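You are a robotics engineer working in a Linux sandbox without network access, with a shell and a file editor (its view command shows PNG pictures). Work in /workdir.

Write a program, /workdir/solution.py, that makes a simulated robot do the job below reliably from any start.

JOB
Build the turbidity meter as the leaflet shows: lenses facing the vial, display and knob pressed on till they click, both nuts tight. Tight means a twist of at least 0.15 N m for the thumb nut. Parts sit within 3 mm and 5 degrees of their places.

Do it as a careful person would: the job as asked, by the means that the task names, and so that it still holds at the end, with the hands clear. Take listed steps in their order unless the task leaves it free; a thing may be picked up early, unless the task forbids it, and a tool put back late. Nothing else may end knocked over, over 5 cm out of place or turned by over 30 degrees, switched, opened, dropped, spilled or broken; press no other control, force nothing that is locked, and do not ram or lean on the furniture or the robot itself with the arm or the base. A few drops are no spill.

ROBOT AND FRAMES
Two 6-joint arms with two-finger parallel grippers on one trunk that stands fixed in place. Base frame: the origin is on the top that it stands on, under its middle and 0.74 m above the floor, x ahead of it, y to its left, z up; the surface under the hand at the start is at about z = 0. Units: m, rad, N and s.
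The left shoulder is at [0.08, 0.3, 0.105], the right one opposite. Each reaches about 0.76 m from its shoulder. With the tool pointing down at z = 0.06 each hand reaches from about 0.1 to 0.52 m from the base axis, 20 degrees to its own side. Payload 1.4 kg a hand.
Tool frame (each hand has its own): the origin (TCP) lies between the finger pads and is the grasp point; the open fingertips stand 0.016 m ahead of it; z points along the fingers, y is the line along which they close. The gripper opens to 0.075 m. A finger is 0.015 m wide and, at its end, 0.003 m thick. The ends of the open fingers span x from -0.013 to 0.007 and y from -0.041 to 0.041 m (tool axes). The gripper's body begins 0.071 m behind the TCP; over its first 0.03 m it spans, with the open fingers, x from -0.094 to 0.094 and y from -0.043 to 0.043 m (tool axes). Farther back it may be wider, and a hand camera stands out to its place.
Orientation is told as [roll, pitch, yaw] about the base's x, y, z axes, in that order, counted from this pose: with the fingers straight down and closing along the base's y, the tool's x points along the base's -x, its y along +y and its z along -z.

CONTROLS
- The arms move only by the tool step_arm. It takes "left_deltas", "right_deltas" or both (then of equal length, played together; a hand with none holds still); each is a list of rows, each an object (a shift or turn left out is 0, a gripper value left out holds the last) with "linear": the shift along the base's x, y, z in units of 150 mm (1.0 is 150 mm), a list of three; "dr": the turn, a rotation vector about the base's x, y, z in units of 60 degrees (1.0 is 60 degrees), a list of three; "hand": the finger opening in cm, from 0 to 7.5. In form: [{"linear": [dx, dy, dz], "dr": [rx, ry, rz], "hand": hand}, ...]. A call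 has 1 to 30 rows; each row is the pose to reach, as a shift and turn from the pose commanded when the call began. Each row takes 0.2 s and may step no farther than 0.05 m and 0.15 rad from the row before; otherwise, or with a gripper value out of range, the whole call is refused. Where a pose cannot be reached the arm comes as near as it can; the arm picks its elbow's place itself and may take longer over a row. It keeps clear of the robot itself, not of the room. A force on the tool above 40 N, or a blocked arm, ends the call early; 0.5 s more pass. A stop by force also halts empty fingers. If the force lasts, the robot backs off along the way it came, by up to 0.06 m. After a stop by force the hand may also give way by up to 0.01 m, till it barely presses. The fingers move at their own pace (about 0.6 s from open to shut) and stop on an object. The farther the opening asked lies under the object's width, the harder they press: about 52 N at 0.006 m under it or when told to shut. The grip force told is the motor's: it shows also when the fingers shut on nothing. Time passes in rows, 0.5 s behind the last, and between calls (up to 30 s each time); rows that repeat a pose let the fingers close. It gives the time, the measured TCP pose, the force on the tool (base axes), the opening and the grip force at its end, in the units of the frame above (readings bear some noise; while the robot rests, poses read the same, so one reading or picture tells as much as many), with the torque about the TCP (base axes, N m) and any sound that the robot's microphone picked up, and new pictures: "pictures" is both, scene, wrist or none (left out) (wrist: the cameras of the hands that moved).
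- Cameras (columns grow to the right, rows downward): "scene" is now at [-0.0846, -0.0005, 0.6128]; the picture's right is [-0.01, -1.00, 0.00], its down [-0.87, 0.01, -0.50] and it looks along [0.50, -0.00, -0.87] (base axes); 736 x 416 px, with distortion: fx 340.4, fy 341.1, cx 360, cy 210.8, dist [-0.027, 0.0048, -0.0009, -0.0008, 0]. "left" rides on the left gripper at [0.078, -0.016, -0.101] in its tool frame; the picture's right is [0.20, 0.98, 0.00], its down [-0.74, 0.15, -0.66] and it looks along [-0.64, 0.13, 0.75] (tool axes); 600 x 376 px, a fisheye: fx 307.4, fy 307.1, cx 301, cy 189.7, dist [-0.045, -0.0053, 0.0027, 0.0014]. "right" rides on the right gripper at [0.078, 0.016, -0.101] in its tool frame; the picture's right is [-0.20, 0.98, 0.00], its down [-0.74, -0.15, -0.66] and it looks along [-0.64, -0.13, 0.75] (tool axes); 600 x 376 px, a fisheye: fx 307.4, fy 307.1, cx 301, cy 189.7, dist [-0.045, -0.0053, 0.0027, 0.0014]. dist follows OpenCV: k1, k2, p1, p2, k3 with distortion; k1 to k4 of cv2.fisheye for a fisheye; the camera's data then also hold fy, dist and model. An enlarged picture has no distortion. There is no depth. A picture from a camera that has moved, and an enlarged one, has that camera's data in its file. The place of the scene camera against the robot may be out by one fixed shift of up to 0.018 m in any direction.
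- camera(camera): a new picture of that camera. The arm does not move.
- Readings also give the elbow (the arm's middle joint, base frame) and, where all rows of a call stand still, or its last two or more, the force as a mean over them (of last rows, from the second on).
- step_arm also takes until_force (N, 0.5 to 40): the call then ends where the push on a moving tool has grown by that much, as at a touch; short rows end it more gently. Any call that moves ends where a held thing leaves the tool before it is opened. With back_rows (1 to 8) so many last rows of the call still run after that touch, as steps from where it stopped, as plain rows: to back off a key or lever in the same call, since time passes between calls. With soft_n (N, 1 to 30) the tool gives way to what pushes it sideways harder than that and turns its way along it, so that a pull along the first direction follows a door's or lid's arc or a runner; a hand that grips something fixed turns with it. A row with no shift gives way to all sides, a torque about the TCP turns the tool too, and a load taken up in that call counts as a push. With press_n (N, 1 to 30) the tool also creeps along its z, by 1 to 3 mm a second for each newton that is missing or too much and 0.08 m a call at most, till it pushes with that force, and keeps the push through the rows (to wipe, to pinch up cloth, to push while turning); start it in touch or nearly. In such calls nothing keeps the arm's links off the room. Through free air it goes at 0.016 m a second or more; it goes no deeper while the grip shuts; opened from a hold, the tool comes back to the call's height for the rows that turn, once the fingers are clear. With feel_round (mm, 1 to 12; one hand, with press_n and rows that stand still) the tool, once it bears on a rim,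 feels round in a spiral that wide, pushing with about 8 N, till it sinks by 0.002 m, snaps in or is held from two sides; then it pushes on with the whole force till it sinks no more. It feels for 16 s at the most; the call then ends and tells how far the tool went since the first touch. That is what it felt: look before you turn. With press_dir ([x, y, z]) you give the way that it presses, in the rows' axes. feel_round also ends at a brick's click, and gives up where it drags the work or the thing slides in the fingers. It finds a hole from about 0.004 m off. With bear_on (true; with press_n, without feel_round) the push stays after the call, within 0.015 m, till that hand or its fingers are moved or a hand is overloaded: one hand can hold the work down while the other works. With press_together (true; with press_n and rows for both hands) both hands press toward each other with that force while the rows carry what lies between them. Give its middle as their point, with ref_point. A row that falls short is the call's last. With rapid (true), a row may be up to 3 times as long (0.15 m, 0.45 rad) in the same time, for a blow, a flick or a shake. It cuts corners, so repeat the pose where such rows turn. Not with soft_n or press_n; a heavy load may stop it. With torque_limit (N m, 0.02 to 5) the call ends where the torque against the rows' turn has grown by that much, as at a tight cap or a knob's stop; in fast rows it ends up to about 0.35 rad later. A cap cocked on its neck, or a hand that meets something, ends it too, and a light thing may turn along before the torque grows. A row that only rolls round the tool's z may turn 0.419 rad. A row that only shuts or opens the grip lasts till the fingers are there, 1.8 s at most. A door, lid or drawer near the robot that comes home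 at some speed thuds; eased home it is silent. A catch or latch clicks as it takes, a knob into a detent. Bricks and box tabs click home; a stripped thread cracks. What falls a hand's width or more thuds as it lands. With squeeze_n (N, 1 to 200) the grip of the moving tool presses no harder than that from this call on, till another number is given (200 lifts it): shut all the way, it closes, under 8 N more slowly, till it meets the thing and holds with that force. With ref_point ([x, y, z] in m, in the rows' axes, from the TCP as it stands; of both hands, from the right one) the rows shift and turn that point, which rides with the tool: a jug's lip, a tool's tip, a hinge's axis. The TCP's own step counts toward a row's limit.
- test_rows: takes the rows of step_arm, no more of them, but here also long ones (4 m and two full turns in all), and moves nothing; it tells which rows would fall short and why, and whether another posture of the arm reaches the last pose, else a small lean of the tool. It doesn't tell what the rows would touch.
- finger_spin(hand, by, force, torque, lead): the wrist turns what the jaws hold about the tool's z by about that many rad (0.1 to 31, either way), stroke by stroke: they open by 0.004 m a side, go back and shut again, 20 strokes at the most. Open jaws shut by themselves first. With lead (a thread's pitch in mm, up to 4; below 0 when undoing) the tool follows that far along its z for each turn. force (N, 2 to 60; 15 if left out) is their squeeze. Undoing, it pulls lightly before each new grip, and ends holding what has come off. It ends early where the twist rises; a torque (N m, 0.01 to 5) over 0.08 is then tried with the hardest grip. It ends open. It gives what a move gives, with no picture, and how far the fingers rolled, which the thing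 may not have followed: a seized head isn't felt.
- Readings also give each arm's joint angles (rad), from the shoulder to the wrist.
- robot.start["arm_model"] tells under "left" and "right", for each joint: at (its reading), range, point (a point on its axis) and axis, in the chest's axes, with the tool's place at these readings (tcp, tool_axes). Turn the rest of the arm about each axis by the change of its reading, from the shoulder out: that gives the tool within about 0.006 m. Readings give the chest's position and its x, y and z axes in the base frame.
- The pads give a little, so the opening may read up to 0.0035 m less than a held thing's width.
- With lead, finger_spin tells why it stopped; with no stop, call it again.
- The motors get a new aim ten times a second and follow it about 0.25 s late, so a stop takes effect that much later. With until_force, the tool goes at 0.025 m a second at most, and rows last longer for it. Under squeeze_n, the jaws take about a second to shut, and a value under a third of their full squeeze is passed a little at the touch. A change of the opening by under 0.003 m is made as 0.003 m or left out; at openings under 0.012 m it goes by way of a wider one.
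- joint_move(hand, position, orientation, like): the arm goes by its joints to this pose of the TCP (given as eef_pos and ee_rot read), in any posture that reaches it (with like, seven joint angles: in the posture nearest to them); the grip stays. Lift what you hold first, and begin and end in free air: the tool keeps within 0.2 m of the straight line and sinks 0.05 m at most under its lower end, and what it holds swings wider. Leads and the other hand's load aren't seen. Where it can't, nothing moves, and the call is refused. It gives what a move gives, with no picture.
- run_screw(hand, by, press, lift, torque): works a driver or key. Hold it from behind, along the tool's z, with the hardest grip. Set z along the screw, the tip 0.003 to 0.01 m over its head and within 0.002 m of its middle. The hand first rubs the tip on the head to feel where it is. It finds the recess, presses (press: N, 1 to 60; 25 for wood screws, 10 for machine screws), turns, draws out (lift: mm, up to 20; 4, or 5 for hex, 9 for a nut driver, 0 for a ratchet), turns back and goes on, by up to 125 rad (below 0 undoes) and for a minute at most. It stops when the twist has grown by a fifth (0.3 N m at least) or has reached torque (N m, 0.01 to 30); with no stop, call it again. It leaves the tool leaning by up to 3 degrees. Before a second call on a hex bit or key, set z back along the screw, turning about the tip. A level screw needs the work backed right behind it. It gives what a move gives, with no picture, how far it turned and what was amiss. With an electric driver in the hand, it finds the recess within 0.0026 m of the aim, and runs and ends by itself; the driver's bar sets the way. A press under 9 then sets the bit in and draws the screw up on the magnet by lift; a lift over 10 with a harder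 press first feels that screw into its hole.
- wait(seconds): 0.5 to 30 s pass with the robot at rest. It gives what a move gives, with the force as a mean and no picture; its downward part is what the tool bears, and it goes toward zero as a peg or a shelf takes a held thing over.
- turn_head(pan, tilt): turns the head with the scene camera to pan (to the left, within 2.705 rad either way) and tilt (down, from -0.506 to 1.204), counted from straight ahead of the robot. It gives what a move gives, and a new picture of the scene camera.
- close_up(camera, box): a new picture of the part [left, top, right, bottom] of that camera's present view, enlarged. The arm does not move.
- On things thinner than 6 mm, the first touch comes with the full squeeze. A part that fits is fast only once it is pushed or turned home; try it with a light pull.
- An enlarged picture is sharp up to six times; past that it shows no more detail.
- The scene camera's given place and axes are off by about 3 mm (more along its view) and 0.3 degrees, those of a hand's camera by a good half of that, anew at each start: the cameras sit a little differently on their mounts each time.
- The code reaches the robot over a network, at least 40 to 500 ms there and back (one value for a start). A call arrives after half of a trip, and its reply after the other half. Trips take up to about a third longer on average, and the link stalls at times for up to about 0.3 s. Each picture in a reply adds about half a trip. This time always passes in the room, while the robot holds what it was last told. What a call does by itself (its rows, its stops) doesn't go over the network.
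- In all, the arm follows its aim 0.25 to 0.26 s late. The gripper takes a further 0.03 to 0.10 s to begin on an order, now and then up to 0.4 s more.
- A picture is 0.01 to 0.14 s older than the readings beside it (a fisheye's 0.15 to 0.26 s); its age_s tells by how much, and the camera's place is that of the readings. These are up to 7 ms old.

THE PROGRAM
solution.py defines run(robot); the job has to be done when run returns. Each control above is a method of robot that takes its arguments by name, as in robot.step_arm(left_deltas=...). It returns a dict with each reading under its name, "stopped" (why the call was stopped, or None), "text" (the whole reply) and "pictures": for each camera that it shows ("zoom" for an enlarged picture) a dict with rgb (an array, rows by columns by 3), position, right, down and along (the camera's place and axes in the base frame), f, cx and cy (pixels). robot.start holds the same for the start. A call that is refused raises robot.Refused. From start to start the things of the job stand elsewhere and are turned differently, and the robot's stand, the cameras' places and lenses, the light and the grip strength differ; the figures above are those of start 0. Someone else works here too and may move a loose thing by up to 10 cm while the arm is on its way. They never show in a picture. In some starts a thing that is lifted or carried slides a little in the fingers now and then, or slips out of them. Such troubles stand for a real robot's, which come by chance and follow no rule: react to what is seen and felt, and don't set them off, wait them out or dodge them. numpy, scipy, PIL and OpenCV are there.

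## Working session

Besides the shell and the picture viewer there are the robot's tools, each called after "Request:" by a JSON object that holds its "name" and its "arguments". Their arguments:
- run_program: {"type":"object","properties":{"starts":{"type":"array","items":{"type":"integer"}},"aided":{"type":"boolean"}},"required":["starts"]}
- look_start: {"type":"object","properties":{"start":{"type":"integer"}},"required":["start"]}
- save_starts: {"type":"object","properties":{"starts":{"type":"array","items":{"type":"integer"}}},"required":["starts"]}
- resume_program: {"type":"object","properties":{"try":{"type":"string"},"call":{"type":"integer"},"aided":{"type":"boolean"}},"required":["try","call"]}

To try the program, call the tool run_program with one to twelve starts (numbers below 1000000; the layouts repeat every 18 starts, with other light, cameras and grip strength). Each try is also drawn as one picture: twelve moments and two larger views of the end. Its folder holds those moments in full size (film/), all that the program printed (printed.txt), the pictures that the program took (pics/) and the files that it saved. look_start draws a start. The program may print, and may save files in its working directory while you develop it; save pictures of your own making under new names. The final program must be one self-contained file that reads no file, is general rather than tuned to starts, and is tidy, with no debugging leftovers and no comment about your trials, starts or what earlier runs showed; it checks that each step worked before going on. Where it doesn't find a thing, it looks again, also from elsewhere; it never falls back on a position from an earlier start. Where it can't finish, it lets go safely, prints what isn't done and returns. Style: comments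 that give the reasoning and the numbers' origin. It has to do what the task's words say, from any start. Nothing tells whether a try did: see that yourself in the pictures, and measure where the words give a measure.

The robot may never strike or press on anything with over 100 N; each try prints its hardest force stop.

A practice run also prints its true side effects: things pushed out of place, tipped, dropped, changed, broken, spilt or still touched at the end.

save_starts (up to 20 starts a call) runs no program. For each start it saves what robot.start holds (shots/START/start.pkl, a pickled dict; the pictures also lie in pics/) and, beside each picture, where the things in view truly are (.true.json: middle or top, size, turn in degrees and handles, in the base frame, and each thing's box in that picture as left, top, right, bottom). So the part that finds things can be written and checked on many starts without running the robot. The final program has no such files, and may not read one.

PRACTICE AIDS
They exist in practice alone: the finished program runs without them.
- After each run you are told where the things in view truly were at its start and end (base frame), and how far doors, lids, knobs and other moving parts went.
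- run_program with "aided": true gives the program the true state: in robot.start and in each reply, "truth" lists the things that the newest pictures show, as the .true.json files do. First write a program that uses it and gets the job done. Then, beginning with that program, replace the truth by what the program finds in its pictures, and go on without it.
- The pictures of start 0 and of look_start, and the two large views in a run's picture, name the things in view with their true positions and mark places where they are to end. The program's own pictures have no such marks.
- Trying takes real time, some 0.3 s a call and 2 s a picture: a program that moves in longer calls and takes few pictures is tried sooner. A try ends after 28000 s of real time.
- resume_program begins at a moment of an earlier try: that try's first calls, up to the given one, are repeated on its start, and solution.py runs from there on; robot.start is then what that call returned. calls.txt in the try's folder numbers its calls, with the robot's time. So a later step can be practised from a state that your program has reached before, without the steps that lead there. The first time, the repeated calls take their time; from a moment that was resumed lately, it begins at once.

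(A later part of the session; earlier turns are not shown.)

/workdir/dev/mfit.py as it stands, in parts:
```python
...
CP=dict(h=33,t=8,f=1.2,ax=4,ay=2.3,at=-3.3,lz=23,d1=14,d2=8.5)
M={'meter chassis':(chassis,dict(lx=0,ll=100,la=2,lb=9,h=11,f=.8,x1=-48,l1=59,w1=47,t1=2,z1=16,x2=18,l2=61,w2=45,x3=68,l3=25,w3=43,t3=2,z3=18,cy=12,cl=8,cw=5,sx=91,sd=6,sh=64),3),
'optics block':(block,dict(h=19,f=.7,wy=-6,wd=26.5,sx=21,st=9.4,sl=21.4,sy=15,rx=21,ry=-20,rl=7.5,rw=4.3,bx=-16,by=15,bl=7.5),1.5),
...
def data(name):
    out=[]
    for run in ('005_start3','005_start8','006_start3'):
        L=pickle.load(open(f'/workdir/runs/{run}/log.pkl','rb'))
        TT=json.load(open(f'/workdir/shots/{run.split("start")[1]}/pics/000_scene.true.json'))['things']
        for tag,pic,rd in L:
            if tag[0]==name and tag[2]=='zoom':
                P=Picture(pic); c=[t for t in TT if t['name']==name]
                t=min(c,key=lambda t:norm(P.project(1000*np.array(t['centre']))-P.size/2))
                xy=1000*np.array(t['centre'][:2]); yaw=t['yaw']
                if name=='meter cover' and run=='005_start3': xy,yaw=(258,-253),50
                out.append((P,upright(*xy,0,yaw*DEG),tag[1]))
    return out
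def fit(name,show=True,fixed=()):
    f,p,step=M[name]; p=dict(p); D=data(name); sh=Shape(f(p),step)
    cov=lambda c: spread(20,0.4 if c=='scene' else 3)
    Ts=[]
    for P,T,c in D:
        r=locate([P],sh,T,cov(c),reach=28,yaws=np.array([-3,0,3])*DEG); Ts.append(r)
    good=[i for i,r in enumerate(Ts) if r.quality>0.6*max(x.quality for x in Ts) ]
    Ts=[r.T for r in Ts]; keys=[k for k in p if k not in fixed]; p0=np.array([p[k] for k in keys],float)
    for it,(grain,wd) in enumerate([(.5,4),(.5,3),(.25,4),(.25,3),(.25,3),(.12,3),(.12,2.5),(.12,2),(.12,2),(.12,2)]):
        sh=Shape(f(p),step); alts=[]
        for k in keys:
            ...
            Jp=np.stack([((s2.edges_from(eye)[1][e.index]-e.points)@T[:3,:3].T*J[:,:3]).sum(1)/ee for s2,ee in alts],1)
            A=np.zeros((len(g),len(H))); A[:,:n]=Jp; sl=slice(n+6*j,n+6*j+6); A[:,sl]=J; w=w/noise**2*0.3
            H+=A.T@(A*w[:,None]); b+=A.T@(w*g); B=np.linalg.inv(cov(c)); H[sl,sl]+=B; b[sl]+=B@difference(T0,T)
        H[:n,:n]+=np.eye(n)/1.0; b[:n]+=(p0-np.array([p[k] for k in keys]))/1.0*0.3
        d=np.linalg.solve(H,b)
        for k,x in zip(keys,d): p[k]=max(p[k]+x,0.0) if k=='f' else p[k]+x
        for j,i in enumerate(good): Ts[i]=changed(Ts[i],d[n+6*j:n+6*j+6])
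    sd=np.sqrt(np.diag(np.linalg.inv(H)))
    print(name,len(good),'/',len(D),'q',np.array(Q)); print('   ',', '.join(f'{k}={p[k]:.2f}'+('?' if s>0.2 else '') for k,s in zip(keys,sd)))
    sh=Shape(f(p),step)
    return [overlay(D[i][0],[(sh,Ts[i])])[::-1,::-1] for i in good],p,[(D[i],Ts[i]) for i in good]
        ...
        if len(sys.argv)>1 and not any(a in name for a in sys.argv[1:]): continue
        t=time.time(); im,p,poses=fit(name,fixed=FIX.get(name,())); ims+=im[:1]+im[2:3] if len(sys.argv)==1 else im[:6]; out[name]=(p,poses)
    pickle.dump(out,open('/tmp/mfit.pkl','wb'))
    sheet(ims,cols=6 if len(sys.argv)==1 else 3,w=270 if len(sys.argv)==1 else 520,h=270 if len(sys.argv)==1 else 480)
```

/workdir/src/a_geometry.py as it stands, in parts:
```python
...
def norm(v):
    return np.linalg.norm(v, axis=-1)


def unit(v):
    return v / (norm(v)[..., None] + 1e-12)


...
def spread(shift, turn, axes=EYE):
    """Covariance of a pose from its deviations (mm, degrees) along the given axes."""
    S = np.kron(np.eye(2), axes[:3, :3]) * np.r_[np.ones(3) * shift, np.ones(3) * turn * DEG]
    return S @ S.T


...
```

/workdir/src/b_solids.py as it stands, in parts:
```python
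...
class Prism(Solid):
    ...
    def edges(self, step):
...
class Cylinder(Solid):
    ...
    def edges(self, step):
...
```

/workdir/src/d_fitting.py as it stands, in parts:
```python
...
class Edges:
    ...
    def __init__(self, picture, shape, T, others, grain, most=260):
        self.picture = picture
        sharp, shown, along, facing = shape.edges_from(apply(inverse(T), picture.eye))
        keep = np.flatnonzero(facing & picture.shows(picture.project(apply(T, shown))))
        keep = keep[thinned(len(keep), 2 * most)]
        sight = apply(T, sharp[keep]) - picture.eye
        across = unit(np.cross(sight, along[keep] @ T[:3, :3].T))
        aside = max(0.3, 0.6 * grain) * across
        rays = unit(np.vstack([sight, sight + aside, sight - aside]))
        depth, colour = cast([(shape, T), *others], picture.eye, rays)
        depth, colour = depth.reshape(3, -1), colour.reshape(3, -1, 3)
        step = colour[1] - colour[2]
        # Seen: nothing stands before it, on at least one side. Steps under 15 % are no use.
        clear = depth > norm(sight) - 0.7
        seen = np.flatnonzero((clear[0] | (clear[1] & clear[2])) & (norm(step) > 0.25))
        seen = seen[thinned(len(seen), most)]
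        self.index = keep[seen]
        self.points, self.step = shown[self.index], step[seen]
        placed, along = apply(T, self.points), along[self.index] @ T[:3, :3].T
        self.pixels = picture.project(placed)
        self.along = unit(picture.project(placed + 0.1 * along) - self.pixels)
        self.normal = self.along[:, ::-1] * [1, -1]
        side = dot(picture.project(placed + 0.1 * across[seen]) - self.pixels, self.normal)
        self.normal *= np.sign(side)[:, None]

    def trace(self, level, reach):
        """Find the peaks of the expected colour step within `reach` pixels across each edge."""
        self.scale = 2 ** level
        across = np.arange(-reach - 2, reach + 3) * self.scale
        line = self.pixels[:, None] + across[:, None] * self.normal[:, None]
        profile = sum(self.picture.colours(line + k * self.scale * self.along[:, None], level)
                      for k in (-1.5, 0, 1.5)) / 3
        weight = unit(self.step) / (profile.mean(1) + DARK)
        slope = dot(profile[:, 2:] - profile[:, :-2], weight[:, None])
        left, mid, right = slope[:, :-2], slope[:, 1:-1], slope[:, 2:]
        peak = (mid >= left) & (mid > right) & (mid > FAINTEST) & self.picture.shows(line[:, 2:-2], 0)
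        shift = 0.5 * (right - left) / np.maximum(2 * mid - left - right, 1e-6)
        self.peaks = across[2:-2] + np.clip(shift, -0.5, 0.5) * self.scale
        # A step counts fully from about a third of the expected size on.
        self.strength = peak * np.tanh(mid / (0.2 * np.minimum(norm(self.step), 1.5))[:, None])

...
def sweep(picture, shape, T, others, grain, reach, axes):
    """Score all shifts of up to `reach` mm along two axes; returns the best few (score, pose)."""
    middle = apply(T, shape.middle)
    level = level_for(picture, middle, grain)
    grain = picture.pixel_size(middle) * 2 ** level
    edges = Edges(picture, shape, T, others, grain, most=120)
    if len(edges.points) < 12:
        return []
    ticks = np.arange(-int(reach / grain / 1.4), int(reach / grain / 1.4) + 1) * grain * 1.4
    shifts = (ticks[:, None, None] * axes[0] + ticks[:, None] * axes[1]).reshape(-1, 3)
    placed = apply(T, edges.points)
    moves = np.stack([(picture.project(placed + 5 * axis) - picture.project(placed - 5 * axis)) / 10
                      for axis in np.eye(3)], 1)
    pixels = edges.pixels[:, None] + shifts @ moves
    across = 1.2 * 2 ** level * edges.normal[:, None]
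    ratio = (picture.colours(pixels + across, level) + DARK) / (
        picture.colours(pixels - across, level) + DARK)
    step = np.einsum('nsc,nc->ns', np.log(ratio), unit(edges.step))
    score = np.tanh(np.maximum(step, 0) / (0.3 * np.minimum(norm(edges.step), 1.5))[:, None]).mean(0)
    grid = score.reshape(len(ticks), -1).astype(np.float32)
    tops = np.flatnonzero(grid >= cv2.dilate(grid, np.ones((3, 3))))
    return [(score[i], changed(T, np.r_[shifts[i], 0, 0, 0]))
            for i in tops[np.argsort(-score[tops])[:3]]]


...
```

```bash
cd /workdir/dev && python3 - <<'EOF'
s=open('/workdir/src/d_fitting.py').read()
s=s.replace("weight = unit(self.step) / (profile.mean(1) + DARK)","weight = self.way / (profile.mean(1) + DARK)")
s=s.replace("np.log(ratio), unit(edges.step))","np.log(ratio), edges.way)")
s=s.replace("(0.2 * np.minimum(norm(self.step), 1.5))","(0.2 * self.size)").replace("(0.3 * np.minimum(norm(edges.step), 1.5))","(0.3 * edges.size)")
s=s.replace("self.points, self.step = shown[self.index], step[seen]","""self.points, step = shown[self.index], step[seen]
        # Shade and shine change brightness more than hue, so brightness counts half.
        self.way = unit(step - 0.5 * step.mean(1, keepdims=True))
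        self.size = np.minimum(dot(step, self.way), 1.5)""")
open('/workdir/src/d_fitting.py','w').write(s)
s=open('mfit.py').read()
s=s.replace("('005_start3','005_start8','006_start3')","('005_start3','005_start8','006_start3','007_start2','007_start5','007_start8','007_start13')")
s=s.replace("lx=0,ll=100,la=2,lb=9,h=11,f=.8,x1=-48,l1=59,w1=47,t1=2,z1=16,","lx=0,ll=100,la=1,lb=9,h=10,f=.8,x1=-48,l1=59,w1=47,t1=2,z1=14.5,").replace("z3=18","z3=17")
s=s.replace("ims+=im[:1]+im[2:3] if len(sys.argv)==1 else im[:6]","ims+=im[:1]+im[2:3] if len(sys.argv)==1 else im[-3:]").replace("spread(20,0.4 if c=='scene' else 3)","spread(20,0.4 if c=='scene' else 4)")
s=s.replace("print(name,len(good),'/',len(D),'q',np.array(Q))","print(name,len(good),'/',len(D),'q',np.mean(Q).round(2))")
s=s.replace("cols=6 if len(sys.argv)==1 else 3,w=270 if len(sys.argv)==1 else 520,h=270 if len(sys.argv)==1 else 480","cols=6,w=270,h=270")
open('mfit.py','w').write(s)
EOF
python3 mfit.py chassis board cover nut display vial knob
```

```text
meter chassis 16 / 25 q 0.69
    lx=0.01, ll=99.65?, la=0.64, lb=10.87, h=12.11, f=1.21, x1=-47.99, l1=59.15, w1=47.58, t1=2.06, z1=16.50, x2=18.01, l2=60.98, w2=45.08, x3=68.06, l3=25.31, w3=43.27, t3=1.80, z3=19.22, cy=12.03, cl=8.12, cw=5.04, sx=91.06, sd=5.89
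main board 13 / 13 q 0.67
    h=7.31, f=0.00, pl=59.21, pw=42.84, hx=-10.09, hy=-0.09, hl=30.22, hw=14.00, hh=19.83, sx=19.69, sy=-0.09, bl=13.01, bh=17.81, d1=9.23, h1=39.81, d2=6.05, ax=-15.11, ay=14.63, al=9.89, aw=6.92, ah=9.87, bx=-14.13, by=-14.69, cl=15.92, cw=6.84, kx=18.12, ky=-14.16, kd=6.00, kh=14.96
display module 9 / 13 q 0.89
    w=30.09, l0=33.83, w0=29.76, h0=6.84, f=0.95, sy=3.47, sl=31.08, sw=20.11, yy=-11.04, yl=26.13, yw=4.18
meter cover 17 / 24 q 0.87
    h=38.95, u=36.22, f=0.01, sx=91.02, sd=7.70, kx=37.52, kd=11.15, wx=8.04, wl=35.01, ww=31.02, cx=-47.96, cy=-6.00, cd=26.66, co=32.89, ci=28.16, bl=198.07, b0=23.93, b1=30.08
thumb nut 17 / 28 q 0.81
    h0=7.79, f=0.29, hd=6.58
reading knob 7 / 12 q 0.8
    d=18.49, f=1.64, rd=12.59
measuring vial 12 / 15 q 0.73
    d=24.21, h0=50.97, f=0.66
```

View /tmp/s.png

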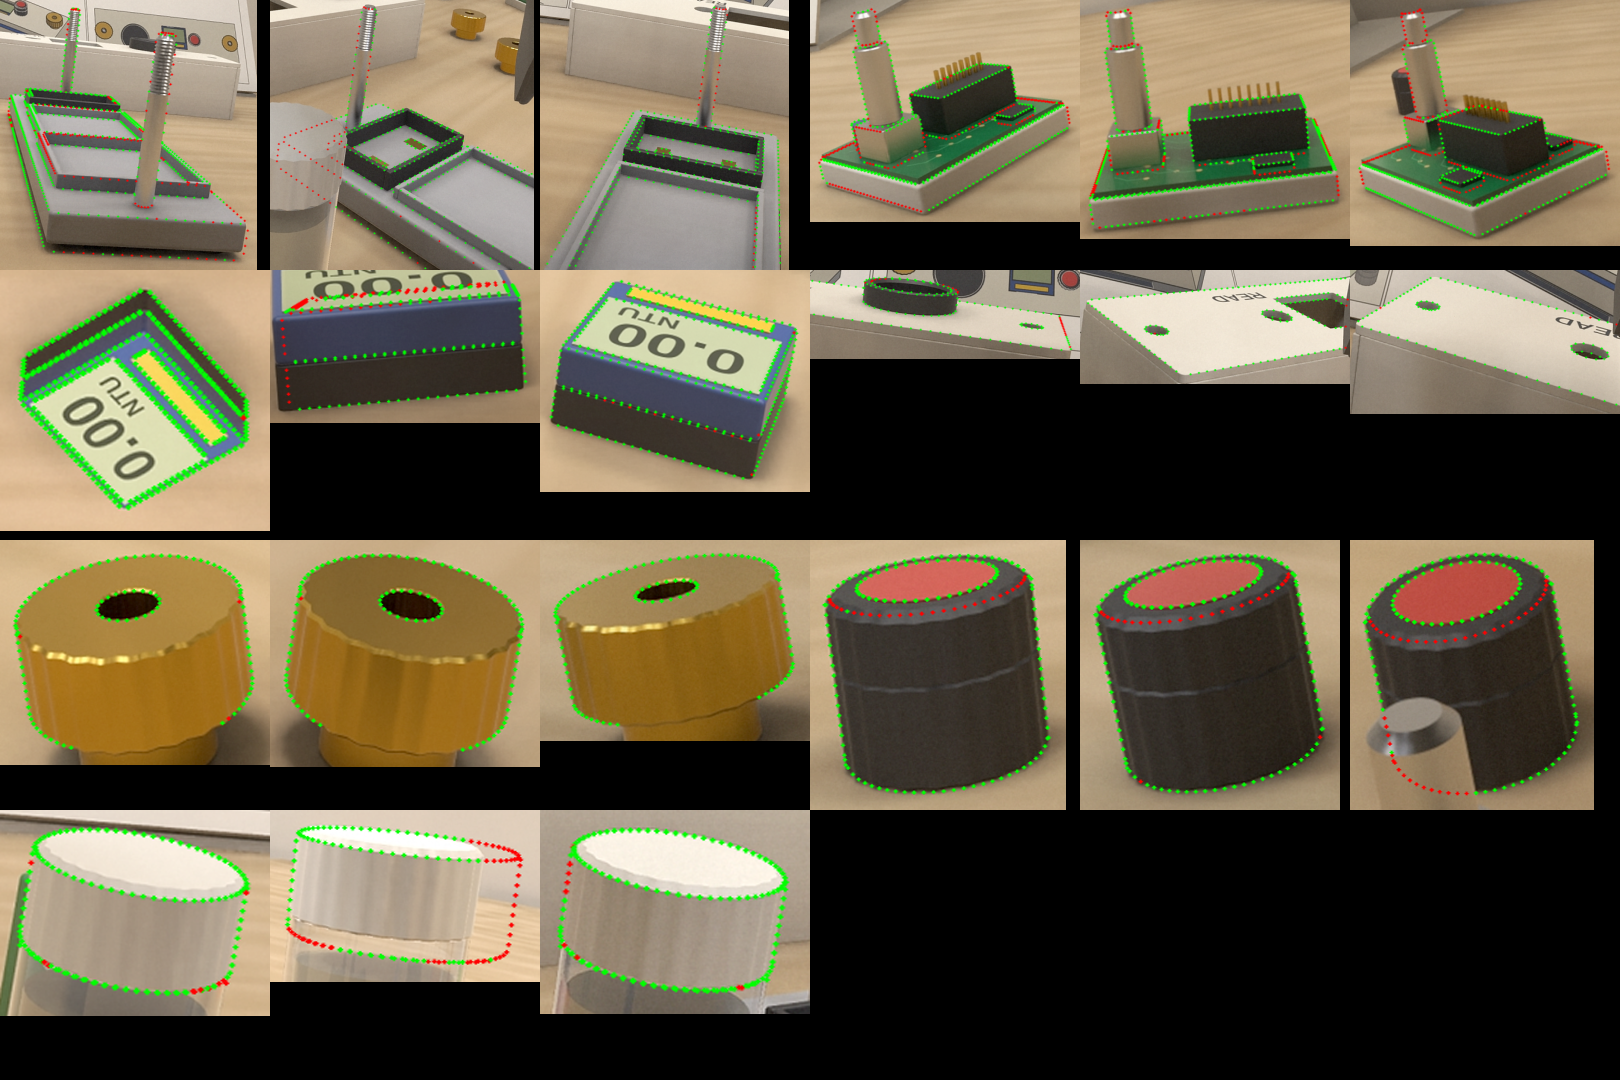

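```bash
cd /workdir; ls; ls src dev runs; wc -l src/* dev/*
```

```text
dev
pics
runs
shots
solution.py
src
start0
dev:
dv.py
mfit.py
pal.py
rect.py
sheet.py
xlib.py

runs:
002_start0
003_start0
004_start0
004_start1
004_start2
004_start3
004_start4
004_start5
005_start3
005_start8
006_start3
007_start13
007_start2
007_start5
007_start8

src:
a_geometry.py
b_solids.py
d_fitting.py
  156 src/a_geometry.py
  148 src/b_solids.py
  153 src/d_fitting.py
   25 dev/dv.py
  101 dev/mfit.py
   17 dev/pal.py
   24 dev/rect.py
   12 dev/sheet.py
   83 dev/xlib.py
  719 total
```

```bash
cd /workdir; cat src/a_geometry.py src/b_solids.py src/d_fitting.py
```

```text
import itertools

import cv2
import numpy as np
from scipy.spatial import ConvexHull
from scipy.spatial.transform import Rotation

cv2.setNumThreads(1)

# ----------------------------------------------------------------------------
# Geometry. Lengths are in mm and poses are 4 x 4 matrices. A small change of a
# pose is a 6-vector: a shift, and a turn about the pose's own origin, both in
# the parent's axes.
# ----------------------------------------------------------------------------

DEG = np.pi / 180
EYE = np.eye(4)
UP = np.array([0.0, 0.0, 1.0])


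def pose(xyz=(0, 0, 0), turn=(0, 0, 0)):
    T = np.eye(4)
    T[:3, :3] = cv2.Rodrigues(np.array(turn, float))[0]
    T[:3, 3] = xyz
    return T


def upright(x=0.0, y=0.0, z=0.0, yaw=0.0):
    return pose((x, y, z), (0, 0, yaw))


def inverse(T):
    out = np.eye(4)
    out[:3, :3] = T[:3, :3].T
    out[:3, 3] = -T[:3, :3].T @ T[:3, 3]
    return out


def apply(T, points):
    return np.asarray(points, float) @ T[:3, :3].T + T[:3, 3]


def changed(T, change):
    out = pose(T[:3, 3] + change[:3], change[3:])
    out[:3, :3] = out[:3, :3] @ T[:3, :3]
    return out


def difference(A, B):
    """The change that takes pose B to pose A."""
    turn = Rotation.from_matrix(A[:3, :3] @ B[:3, :3].T).as_rotvec()
    return np.r_[A[:3, 3] - B[:3, 3], turn]


def raised(T, height):
    return upright(z=height) @ T


def yaw_of(T):
    return np.arctan2(T[1, 0] - T[0, 1], T[0, 0] + T[1, 1])


def tilt_of(T):
    return np.arccos(np.clip(T[2, 2], -1, 1))


def wrap(angle):
    return (angle + np.pi) % (2 * np.pi) - np.pi


def norm(v):
    return np.linalg.norm(v, axis=-1)


def unit(v):
    return v / (norm(v)[..., None] + 1e-12)


def dot(a, b):
    return (a * b).sum(-1)


def skew(v):
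    return np.array([[0, -v[2], v[1]], [v[2], 0, -v[0]], [-v[1], v[0], 0]])


def spread(shift, turn, axes=EYE):
    """Covariance of a pose from its deviations (mm, degrees) along the given axes."""
    S = np.kron(np.eye(2), axes[:3, :3]) * np.r_[np.ones(3) * shift, np.ones(3) * turn * DEG]
    return S @ S.T


class Picture:
    """One picture with its lens, placed in a frame of the caller's choice.

    `frame` takes the base frame (as read) to that frame: the tool's for a hand
    camera, so that the arm's own errors stay out of it.
    """

    def __init__(self, data, frame=EYE):
        T = np.eye(4)
        axes = np.array([data['right'], data['down'], data['along']], float).T
        T[:3, :3] = Rotation.from_matrix(axes).as_matrix()
        T[:3, 3] = 1000 * np.array(data['position'])
        self.T = frame @ T
        self.rgb = np.asarray(data['rgb'])
        self.f = np.array([data['f'], data.get('fy', data['f'])])
        # Pixel centres lie half a pixel inside the picture's corner.
        self.centre = np.array([data['cx'], data['cy']]) - 0.5
        self.model = data.get('model')
        self.dist = data.get('dist')
        self.size = np.array(self.rgb.shape[1::-1])
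        self.pyramid = {}

    @property
    def eye(self):
        return self.T[:3, 3]

    def project(self, points):
        q = (points - self.eye) @ self.T[:3, :3]
        if self.model == 'fisheye':
            r = norm(q[..., :2])[..., None] + 1e-9
            a = np.minimum(np.arctan2(r, q[..., 2:]), 1.5)
            x = q[..., :2] / r * a * np.polyval(np.r_[self.dist[::-1], 1], a * a)
        else:
            x = q[..., :2] / np.maximum(q[..., 2:], 1.0)
            if self.model:
                k1, k2, p1, p2 = self.dist[:4]
                r2 = np.minimum(dot(x, x), 4.0)[..., None]
                p = np.array([p2, p1])
                x = x * (1 + k1 * r2 + k2 * r2 * r2 + 2 * dot(x, p)[..., None]) + r2 * p
        return x * self.f + self.centre

    def shows(self, pixels, margin=2):
        return np.all((pixels > margin) & (pixels < self.size - 1 - margin), -1)

    def pixel_size(self, point):
        return norm(point - self.eye) / self.f[0]

    def box_round(self, points, margin=4):
        """The close_up box that holds these points."""
        pixels = self.project(np.asarray(points))
        low = np.clip(pixels.min(0) - margin, 0, self.size - 20)
        high = np.clip(pixels.max(0) + margin, low + 20, self.size)
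        return [int(v) for v in np.r_[low, high]]

    def colours(self, pixels, level=0):
        """Colours at these (rows, columns, 2) pixels, the picture halved `level` times."""
        if level not in self.pyramid:
            image = cv2.GaussianBlur(self.rgb.astype(np.float32), (0, 0), 0.7)
            for _ in range(level):
                image = cv2.pyrDown(image)
            self.pyramid[level] = image
        at = (pixels / 2 ** level).astype(np.float32)
        return cv2.remap(self.pyramid[level], at, None, cv2.INTER_LINEAR,
                         borderMode=cv2.BORDER_REPLICATE)


# ----------------------------------------------------------------------------
# Solid models. A part is a few convex solids with holes. Rays cast at them tell
# which edges a camera sees and which colours to expect on either side.
# ----------------------------------------------------------------------------

DARK = 12.0  # added to grey levels before the logarithm, to keep grain in black parts small
TABLE = np.log(np.array([200.0, 162.0, 120.0]) + DARK)


class Solid:
    """`paint` is the colour of an upward face and of a wall, by a table of colour TABLE."""

    def __init__(self, paint, fillet=0.0, holes=(), traced=True):
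        self.paint = np.log(np.array(paint, float) + DARK)
        self.fillet, self.holes, self.traced = fillet, holes, traced

    def hit(self, origin, rays):
        """Distance along each ray (inf for a miss) and the colour met there."""
        near, far, flat = self.span(origin, rays)
        colour = self.paint[1 - flat]
        for hole in self.holes:
            enter, leave, _ = hole.span(origin, rays)
            through = (enter - 0.05 <= near) & (near < leave)
            near = np.where(through, leave, near)
            colour[through] = hole.paint[1]
        return np.where((near < far - 1e-3) & (near > 0), near, np.inf), colour


class Prism(Solid):
    """The convex hull of some corners."""

    def __init__(self, corners, paint, **more):
        super().__init__(paint, **more)
        self.corners = np.array(corners, float)
        planes = ConvexHull(self.corners).equations
        self.planes = planes[np.unique(planes.round(5), axis=0, return_index=True)[1]]

    def span(self, origin, rays):
        slope = rays @ self.planes[:, :3].T + 1e-12
        t = -(self.planes[:, :3] @ origin + self.planes[:, 3]) / slope
        enter = np.where(slope < 0, t, -np.inf)
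        near, far = enter.max(1), np.where(slope > 0, t, np.inf).min(1)
        return np.where(near < far, near, np.inf), far, self.planes[enter.argmax(1), 2] > 0.7

    def edges(self, step):
        on = np.abs(self.corners @ self.planes[:, :3].T + self.planes[:, 3]) < 1e-3
        for i, j in itertools.combinations(range(len(self.corners)), 2):
            faces = self.planes[on[i] & on[j], :3]
            A, B = self.corners[i], self.corners[j]
            if len(faces) == 2 and norm(B - A) > 1.0:
                n = max(1, round(norm(B - A) / step))
                # Corners are rounded, so the samples keep away from them.
                share = (np.arange(n) + 1) / (n + 1)
                yield A + np.outer(share, B - A), unit(B - A), faces[0], faces[1], self.fillet, 0


class Cylinder(Solid):
    """Stands on the origin of the frame T."""

    def __init__(self, T, radius, height, paint, **more):
        super().__init__(paint, **more)
        self.T, self.radius, self.height = T, radius, height
        self.corners = apply(T, [(radius * np.cos(a), radius * np.sin(a), z)
                                 for a in np.arange(8) * np.pi / 4 for z in (0, height)])

    def span(self, origin, rays):
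        o, d = (origin - self.T[:3, 3]) @ self.T[:3, :3], rays @ self.T[:3, :3] + 1e-12
        a, b = dot(d[:, :2], d[:, :2]), d[:, :2] @ o[:2]
        square = b * b - a * (o[:2] @ o[:2] - self.radius ** 2)
        root = np.sqrt(np.maximum(square, 0))
        low, high = -o[2] / d[:, 2], (self.height - o[2]) / d[:, 2]
        cap, wall = np.minimum(low, high), (-b - root) / a
        near, far = np.maximum(cap, wall), np.minimum(np.maximum(low, high), (root - b) / a)
        return np.where((square > 0) & (near < far), near, np.inf), far, cap > wall

    def edges(self, step):
        R = self.T[:3, :3]
        count = max(12, round(2 * np.pi * self.radius / step))
        angles = np.arange(count) * 2 * np.pi / count
        out = np.stack([np.cos(angles), np.sin(angles), 0 * angles], 1) @ R.T
        for z, side in ((self.height, 1), (0, -1)):
            rim = self.T[:3, 3] + z * R[:, 2] + self.radius * out
            yield rim, np.cross(R[:, 2], out), side * R[:, 2], out, self.fillet, 0
        # The wall is four upright edges, each rounded with the whole radius.
        n = int(self.height / step)
        axis = self.T[:3, 3] + np.outer((np.arange(n) + 1) / (n + 1) * self.height, R[:, 2])
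        for i, j in itertools.product((1, -1), repeat=2):
            a, b = i * R[:, 0], j * R[:, 1]
            yield axis + self.radius * (a + b), R[:, 2], a, b, self.radius, 1


def box(x, y, length, width, z0, z1, paint, **more):
    corners = itertools.product((x - length / 2, x + length / 2),
                                (y - width / 2, y + width / 2), (z0, z1))
    return Prism(list(corners), paint, **more)


def disc(x, y, diameter, z0, z1, paint, **more):
    return Cylinder(upright(x, y, z0), diameter / 2, z1 - z0, paint, **more)


class Shape:
    """The solids of one part, with points every `step` mm along their edges."""

    def __init__(self, solids, step):
        self.solids = solids
        self.corners = np.vstack([s.corners for s in solids])
        self.low, self.high = self.corners.min(0), self.corners.max(0)
        self.middle = (self.low + self.high) / 2
        self.reach = norm(self.corners - self.middle).max() + 1
        rows = [np.hstack([np.broadcast_to(column, (len(edge[0]), np.shape(column)[-1]))
                           for column in edge[:4] + ([edge[4]], [edge[5]], [piece is not solid])])
                for solid in solids for piece in (solid, *solid.holes) if piece.traced
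                for edge in piece.edges(step)]
        self.samples = np.vstack(rows) if rows else np.zeros((0, 15))

    def edges_from(self, eye):
        """Per sample: the sharp edge, where its rounding shows, its way, and if it faces the eye."""
        sharp, along, a, b = (self.samples[:, i:i + 3] for i in (0, 3, 6, 9))
        fillet, wall, hollow = self.samples[:, 12:13], *(self.samples[:, 13:].T > 0)
        core = sharp - fillet * (a + b)
        sight = eye - core
        sight -= dot(sight, along)[:, None] * along
        # The ray that grazes a rounding touches it a little toward the eye.
        graze = fillet / norm(sight)[:, None]
        sight = unit(sight)
        fa, fb = dot(a, sight)[:, None], dot(b, sight)[:, None]
        outline = fa * fb < 0
        normal = np.where(outline, unit(np.abs(fb) * a + np.abs(fa) * b) + graze * sight, a + b)
        shown = core + fillet * unit(normal)
        facing = outline[:, 0] | (~wall & (hollow | (fa[:, 0] > 0)))
        return np.where(wall[:, None], shown, sharp), shown, along, facing


def cast(things, eye, rays):
    """Distance and colour that each ray meets among (shape, pose) pairs; else the table's."""
    depth, colour = np.full(len(rays), np.inf), np.tile(TABLE, (len(rays), 1))
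    for shape, T in things:
        origin, local = (eye - T[:3, 3]) @ T[:3, :3], rays @ T[:3, :3]
        to_middle = shape.middle - origin
        near = np.flatnonzero(to_middle @ to_middle - (local @ to_middle) ** 2 < shape.reach ** 2)
        for solid in shape.solids if len(near) else ():
            t, paint = solid.hit(origin, local[near])
            first = t < depth[near]
            depth[near[first]], colour[near[first]] = t[first], paint[first]
    return depth, colour


# ----------------------------------------------------------------------------
# Fitting a model's edges to pictures.
# ----------------------------------------------------------------------------

class Edges:
    """The edge points of a shape that one picture should show, and the colour step at each."""

    def __init__(self, picture, shape, T, others, grain, most=260):
        self.picture = picture
        sharp, shown, along, facing = shape.edges_from(apply(inverse(T), picture.eye))
        keep = np.flatnonzero(facing & picture.shows(picture.project(apply(T, shown))))
        keep = keep[thinned(len(keep), 2 * most)]
        sight = apply(T, sharp[keep]) - picture.eye
        across = unit(np.cross(sight, along[keep] @ T[:3, :3].T))
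        aside = max(0.3, 0.6 * grain) * across
        rays = unit(np.vstack([sight, sight + aside, sight - aside]))
        depth, colour = cast([(shape, T), *others], picture.eye, rays)
        depth, colour = depth.reshape(3, -1), colour.reshape(3, -1, 3)
        step = colour[1] - colour[2]
        # Seen: nothing stands before it, on at least one side. Steps under 15 % are no use.
        clear = depth > norm(sight) - 0.7
        seen = np.flatnonzero((clear[0] | (clear[1] & clear[2])) & (norm(step) > 0.25))
        seen = seen[thinned(len(seen), most)]
        self.index = keep[seen]
        self.points, step = shown[self.index], step[seen]
        # Shade and shine change brightness more than hue, so brightness counts half.
        self.way = unit(step - 0.5 * step.mean(1, keepdims=True))
        self.size = np.minimum(dot(step, self.way), 1.5)
        placed, along = apply(T, self.points), along[self.index] @ T[:3, :3].T
        self.pixels = picture.project(placed)
        self.along = unit(picture.project(placed + 0.1 * along) - self.pixels)
        self.normal = self.along[:, ::-1] * [1, -1]
        side = dot(picture.project(placed + 0.1 * across[seen]) - self.pixels, self.normal)
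        self.normal *= np.sign(side)[:, None]

    def trace(self, level, reach):
        """Find the peaks of the expected colour step within `reach` pixels across each edge."""
        self.scale = 2 ** level
        across = np.arange(-reach - 2, reach + 3) * self.scale
        line = self.pixels[:, None] + across[:, None] * self.normal[:, None]
        profile = sum(self.picture.colours(line + k * self.scale * self.along[:, None], level)
                      for k in (-1.5, 0, 1.5)) / 3
        weight = self.way / (profile.mean(1) + DARK)
        slope = dot(profile[:, 2:] - profile[:, :-2], weight[:, None])
        left, mid, right = slope[:, :-2], slope[:, 1:-1], slope[:, 2:]
        peak = (mid >= left) & (mid > right) & (mid > FAINTEST) & self.picture.shows(line[:, 2:-2], 0)
        shift = 0.5 * (right - left) / np.maximum(2 * mid - left - right, 1e-6)
        self.peaks = across[2:-2] + np.clip(shift, -0.5, 0.5) * self.scale
        # A step counts fully from about a third of the expected size on.
        self.strength = peak * np.tanh(mid / (0.2 * self.size)[:, None])

    def match(self, T, width):
        """Per point: the way to the likeliest peak, its weight, and the pose's effect on it."""
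        placed = apply(T, self.points)
        pixels = self.picture.project(placed)
        gap = self.peaks - dot(pixels - self.pixels, self.normal)[:, None]
        weight = self.strength * np.exp(-0.5 * (gap / width) ** 2)
        best = (np.arange(len(gap)), weight.argmax(1))
        slope = np.stack([dot(self.picture.project(placed + 0.1 * axis) - pixels, self.normal) / 0.1
                          for axis in np.eye(3)], 1)
        return gap[best], weight[best], np.hstack([slope, np.cross(placed - T[:3, 3], slope)])


FAINTEST = 0.035  # a step of the logarithm over two pixels that stands clear of the grain


def thinned(count, most):
    return np.linspace(0, count - 1, min(count, most)).round().astype(int)


def level_for(picture, point, grain):
    """How often to halve a picture so that a pixel at that point covers about `grain` mm."""
    return int(np.clip(np.round(np.log2(grain / picture.pixel_size(point))), 0, 4))


class Fit:
    """A fitted pose, what the pictures alone tell of it, and the share of edges found."""

    def __init__(self, T, information, covariance, quality, count):
        self.T, self.information, self.covariance = T, information, covariance
        self.quality, self.count = quality, count


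def refine(pictures, shape, start, prior, covariance, others=(), grains=(1.0, 0.4, 0.15)):
    """Draw a shape's edges onto the pictures' edges, from coarse to fine."""
    T, belief = start, np.linalg.inv(covariance)
    for grain in grains:
        middle, sets = apply(T, shape.middle), []
        for picture in pictures:
            level = level_for(picture, middle, grain)
            size = picture.pixel_size(middle)
            edges = Edges(picture, shape, T, others, size * 2 ** level)
            if len(edges.points):
                edges.trace(level, 5)
                # Flutes and roundings leave edges 0.12 mm off the model, however sharp the picture.
                edges.noise = max(0.5 * edges.scale, 0.12 / size)
                sets.append(edges)
        count = sum(len(edges.points) for edges in sets)
        if count < 12:
            return Fit(start, np.zeros((6, 6)), covariance, 0.0, count)
        for width in (5.0, 3.5, 2.5, 2.0):
            information, pull, found = np.zeros((6, 6)), np.zeros(6), 0.0
            for edges in sets:
                gap, weight, J = edges.match(T, width * edges.noise)
                found += weight.sum()
                # Neighbours err alike: a picture counts as 40 independent points at most.
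                weight = weight * min(1.0, 40 / len(gap)) / edges.noise ** 2
                information += J.T @ (J * weight[:, None])
                pull += J.T @ (weight * gap)
            pull += belief @ difference(prior, T)
            T = changed(T, np.linalg.solve(information + belief, pull))
    return Fit(T, information, np.linalg.inv(information + belief), found / count, count)


def sweep(picture, shape, T, others, grain, reach, axes):
    """Score all shifts of up to `reach` mm along two axes; returns the best few (score, pose)."""
    middle = apply(T, shape.middle)
    level = level_for(picture, middle, grain)
    grain = picture.pixel_size(middle) * 2 ** level
    edges = Edges(picture, shape, T, others, grain, most=120)
    if len(edges.points) < 12:
        return []
    ticks = np.arange(-int(reach / grain / 1.4), int(reach / grain / 1.4) + 1) * grain * 1.4
    shifts = (ticks[:, None, None] * axes[0] + ticks[:, None] * axes[1]).reshape(-1, 3)
    placed = apply(T, edges.points)
    moves = np.stack([(picture.project(placed + 5 * axis) - picture.project(placed - 5 * axis)) / 10
                      for axis in np.eye(3)], 1)
    pixels = edges.pixels[:, None] + shifts @ moves
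    across = 1.2 * 2 ** level * edges.normal[:, None]
    ratio = (picture.colours(pixels + across, level) + DARK) / (
        picture.colours(pixels - across, level) + DARK)
    step = np.einsum('nsc,nc->ns', np.log(ratio), edges.way)
    score = np.tanh(np.maximum(step, 0) / (0.3 * edges.size)[:, None]).mean(0)
    grid = score.reshape(len(ticks), -1).astype(np.float32)
    tops = np.flatnonzero(grid >= cv2.dilate(grid, np.ones((3, 3))))
    return [(score[i], changed(T, np.r_[shifts[i], 0, 0, 0]))
            for i in tops[np.argsort(-score[tops])[:3]]]


def locate(pictures, shape, prior, covariance, others=(), reach=0.0, yaws=(0.0,), up=UP):
    """Search `reach` mm round the prior, across `up`, at these turns; then refine the best."""
    grain = float(np.clip(shape.reach / 30, 0.5, 1.3))
    first = unit(np.cross(up, np.eye(3)[np.argmin(np.abs(up))]))
    starts = [found for yaw in yaws if reach for found in sweep(
        pictures[0], shape, changed(prior, np.r_[0, 0, 0, yaw * up]), others, grain, reach,
        (first, np.cross(up, first)))]
    starts.sort(key=lambda found: -found[0])
    starts = [T for score, T in starts[:3] if score > 0.8 * starts[0][0]] or [prior]
    fits = [refine(pictures, shape, T, prior, covariance, others, (grain, grain / 2)) for T in starts]
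    best = max(fits, key=lambda fit: fit.quality)
    return refine(pictures, shape, best.T, prior, covariance, others, (0.25, 0.12))
```

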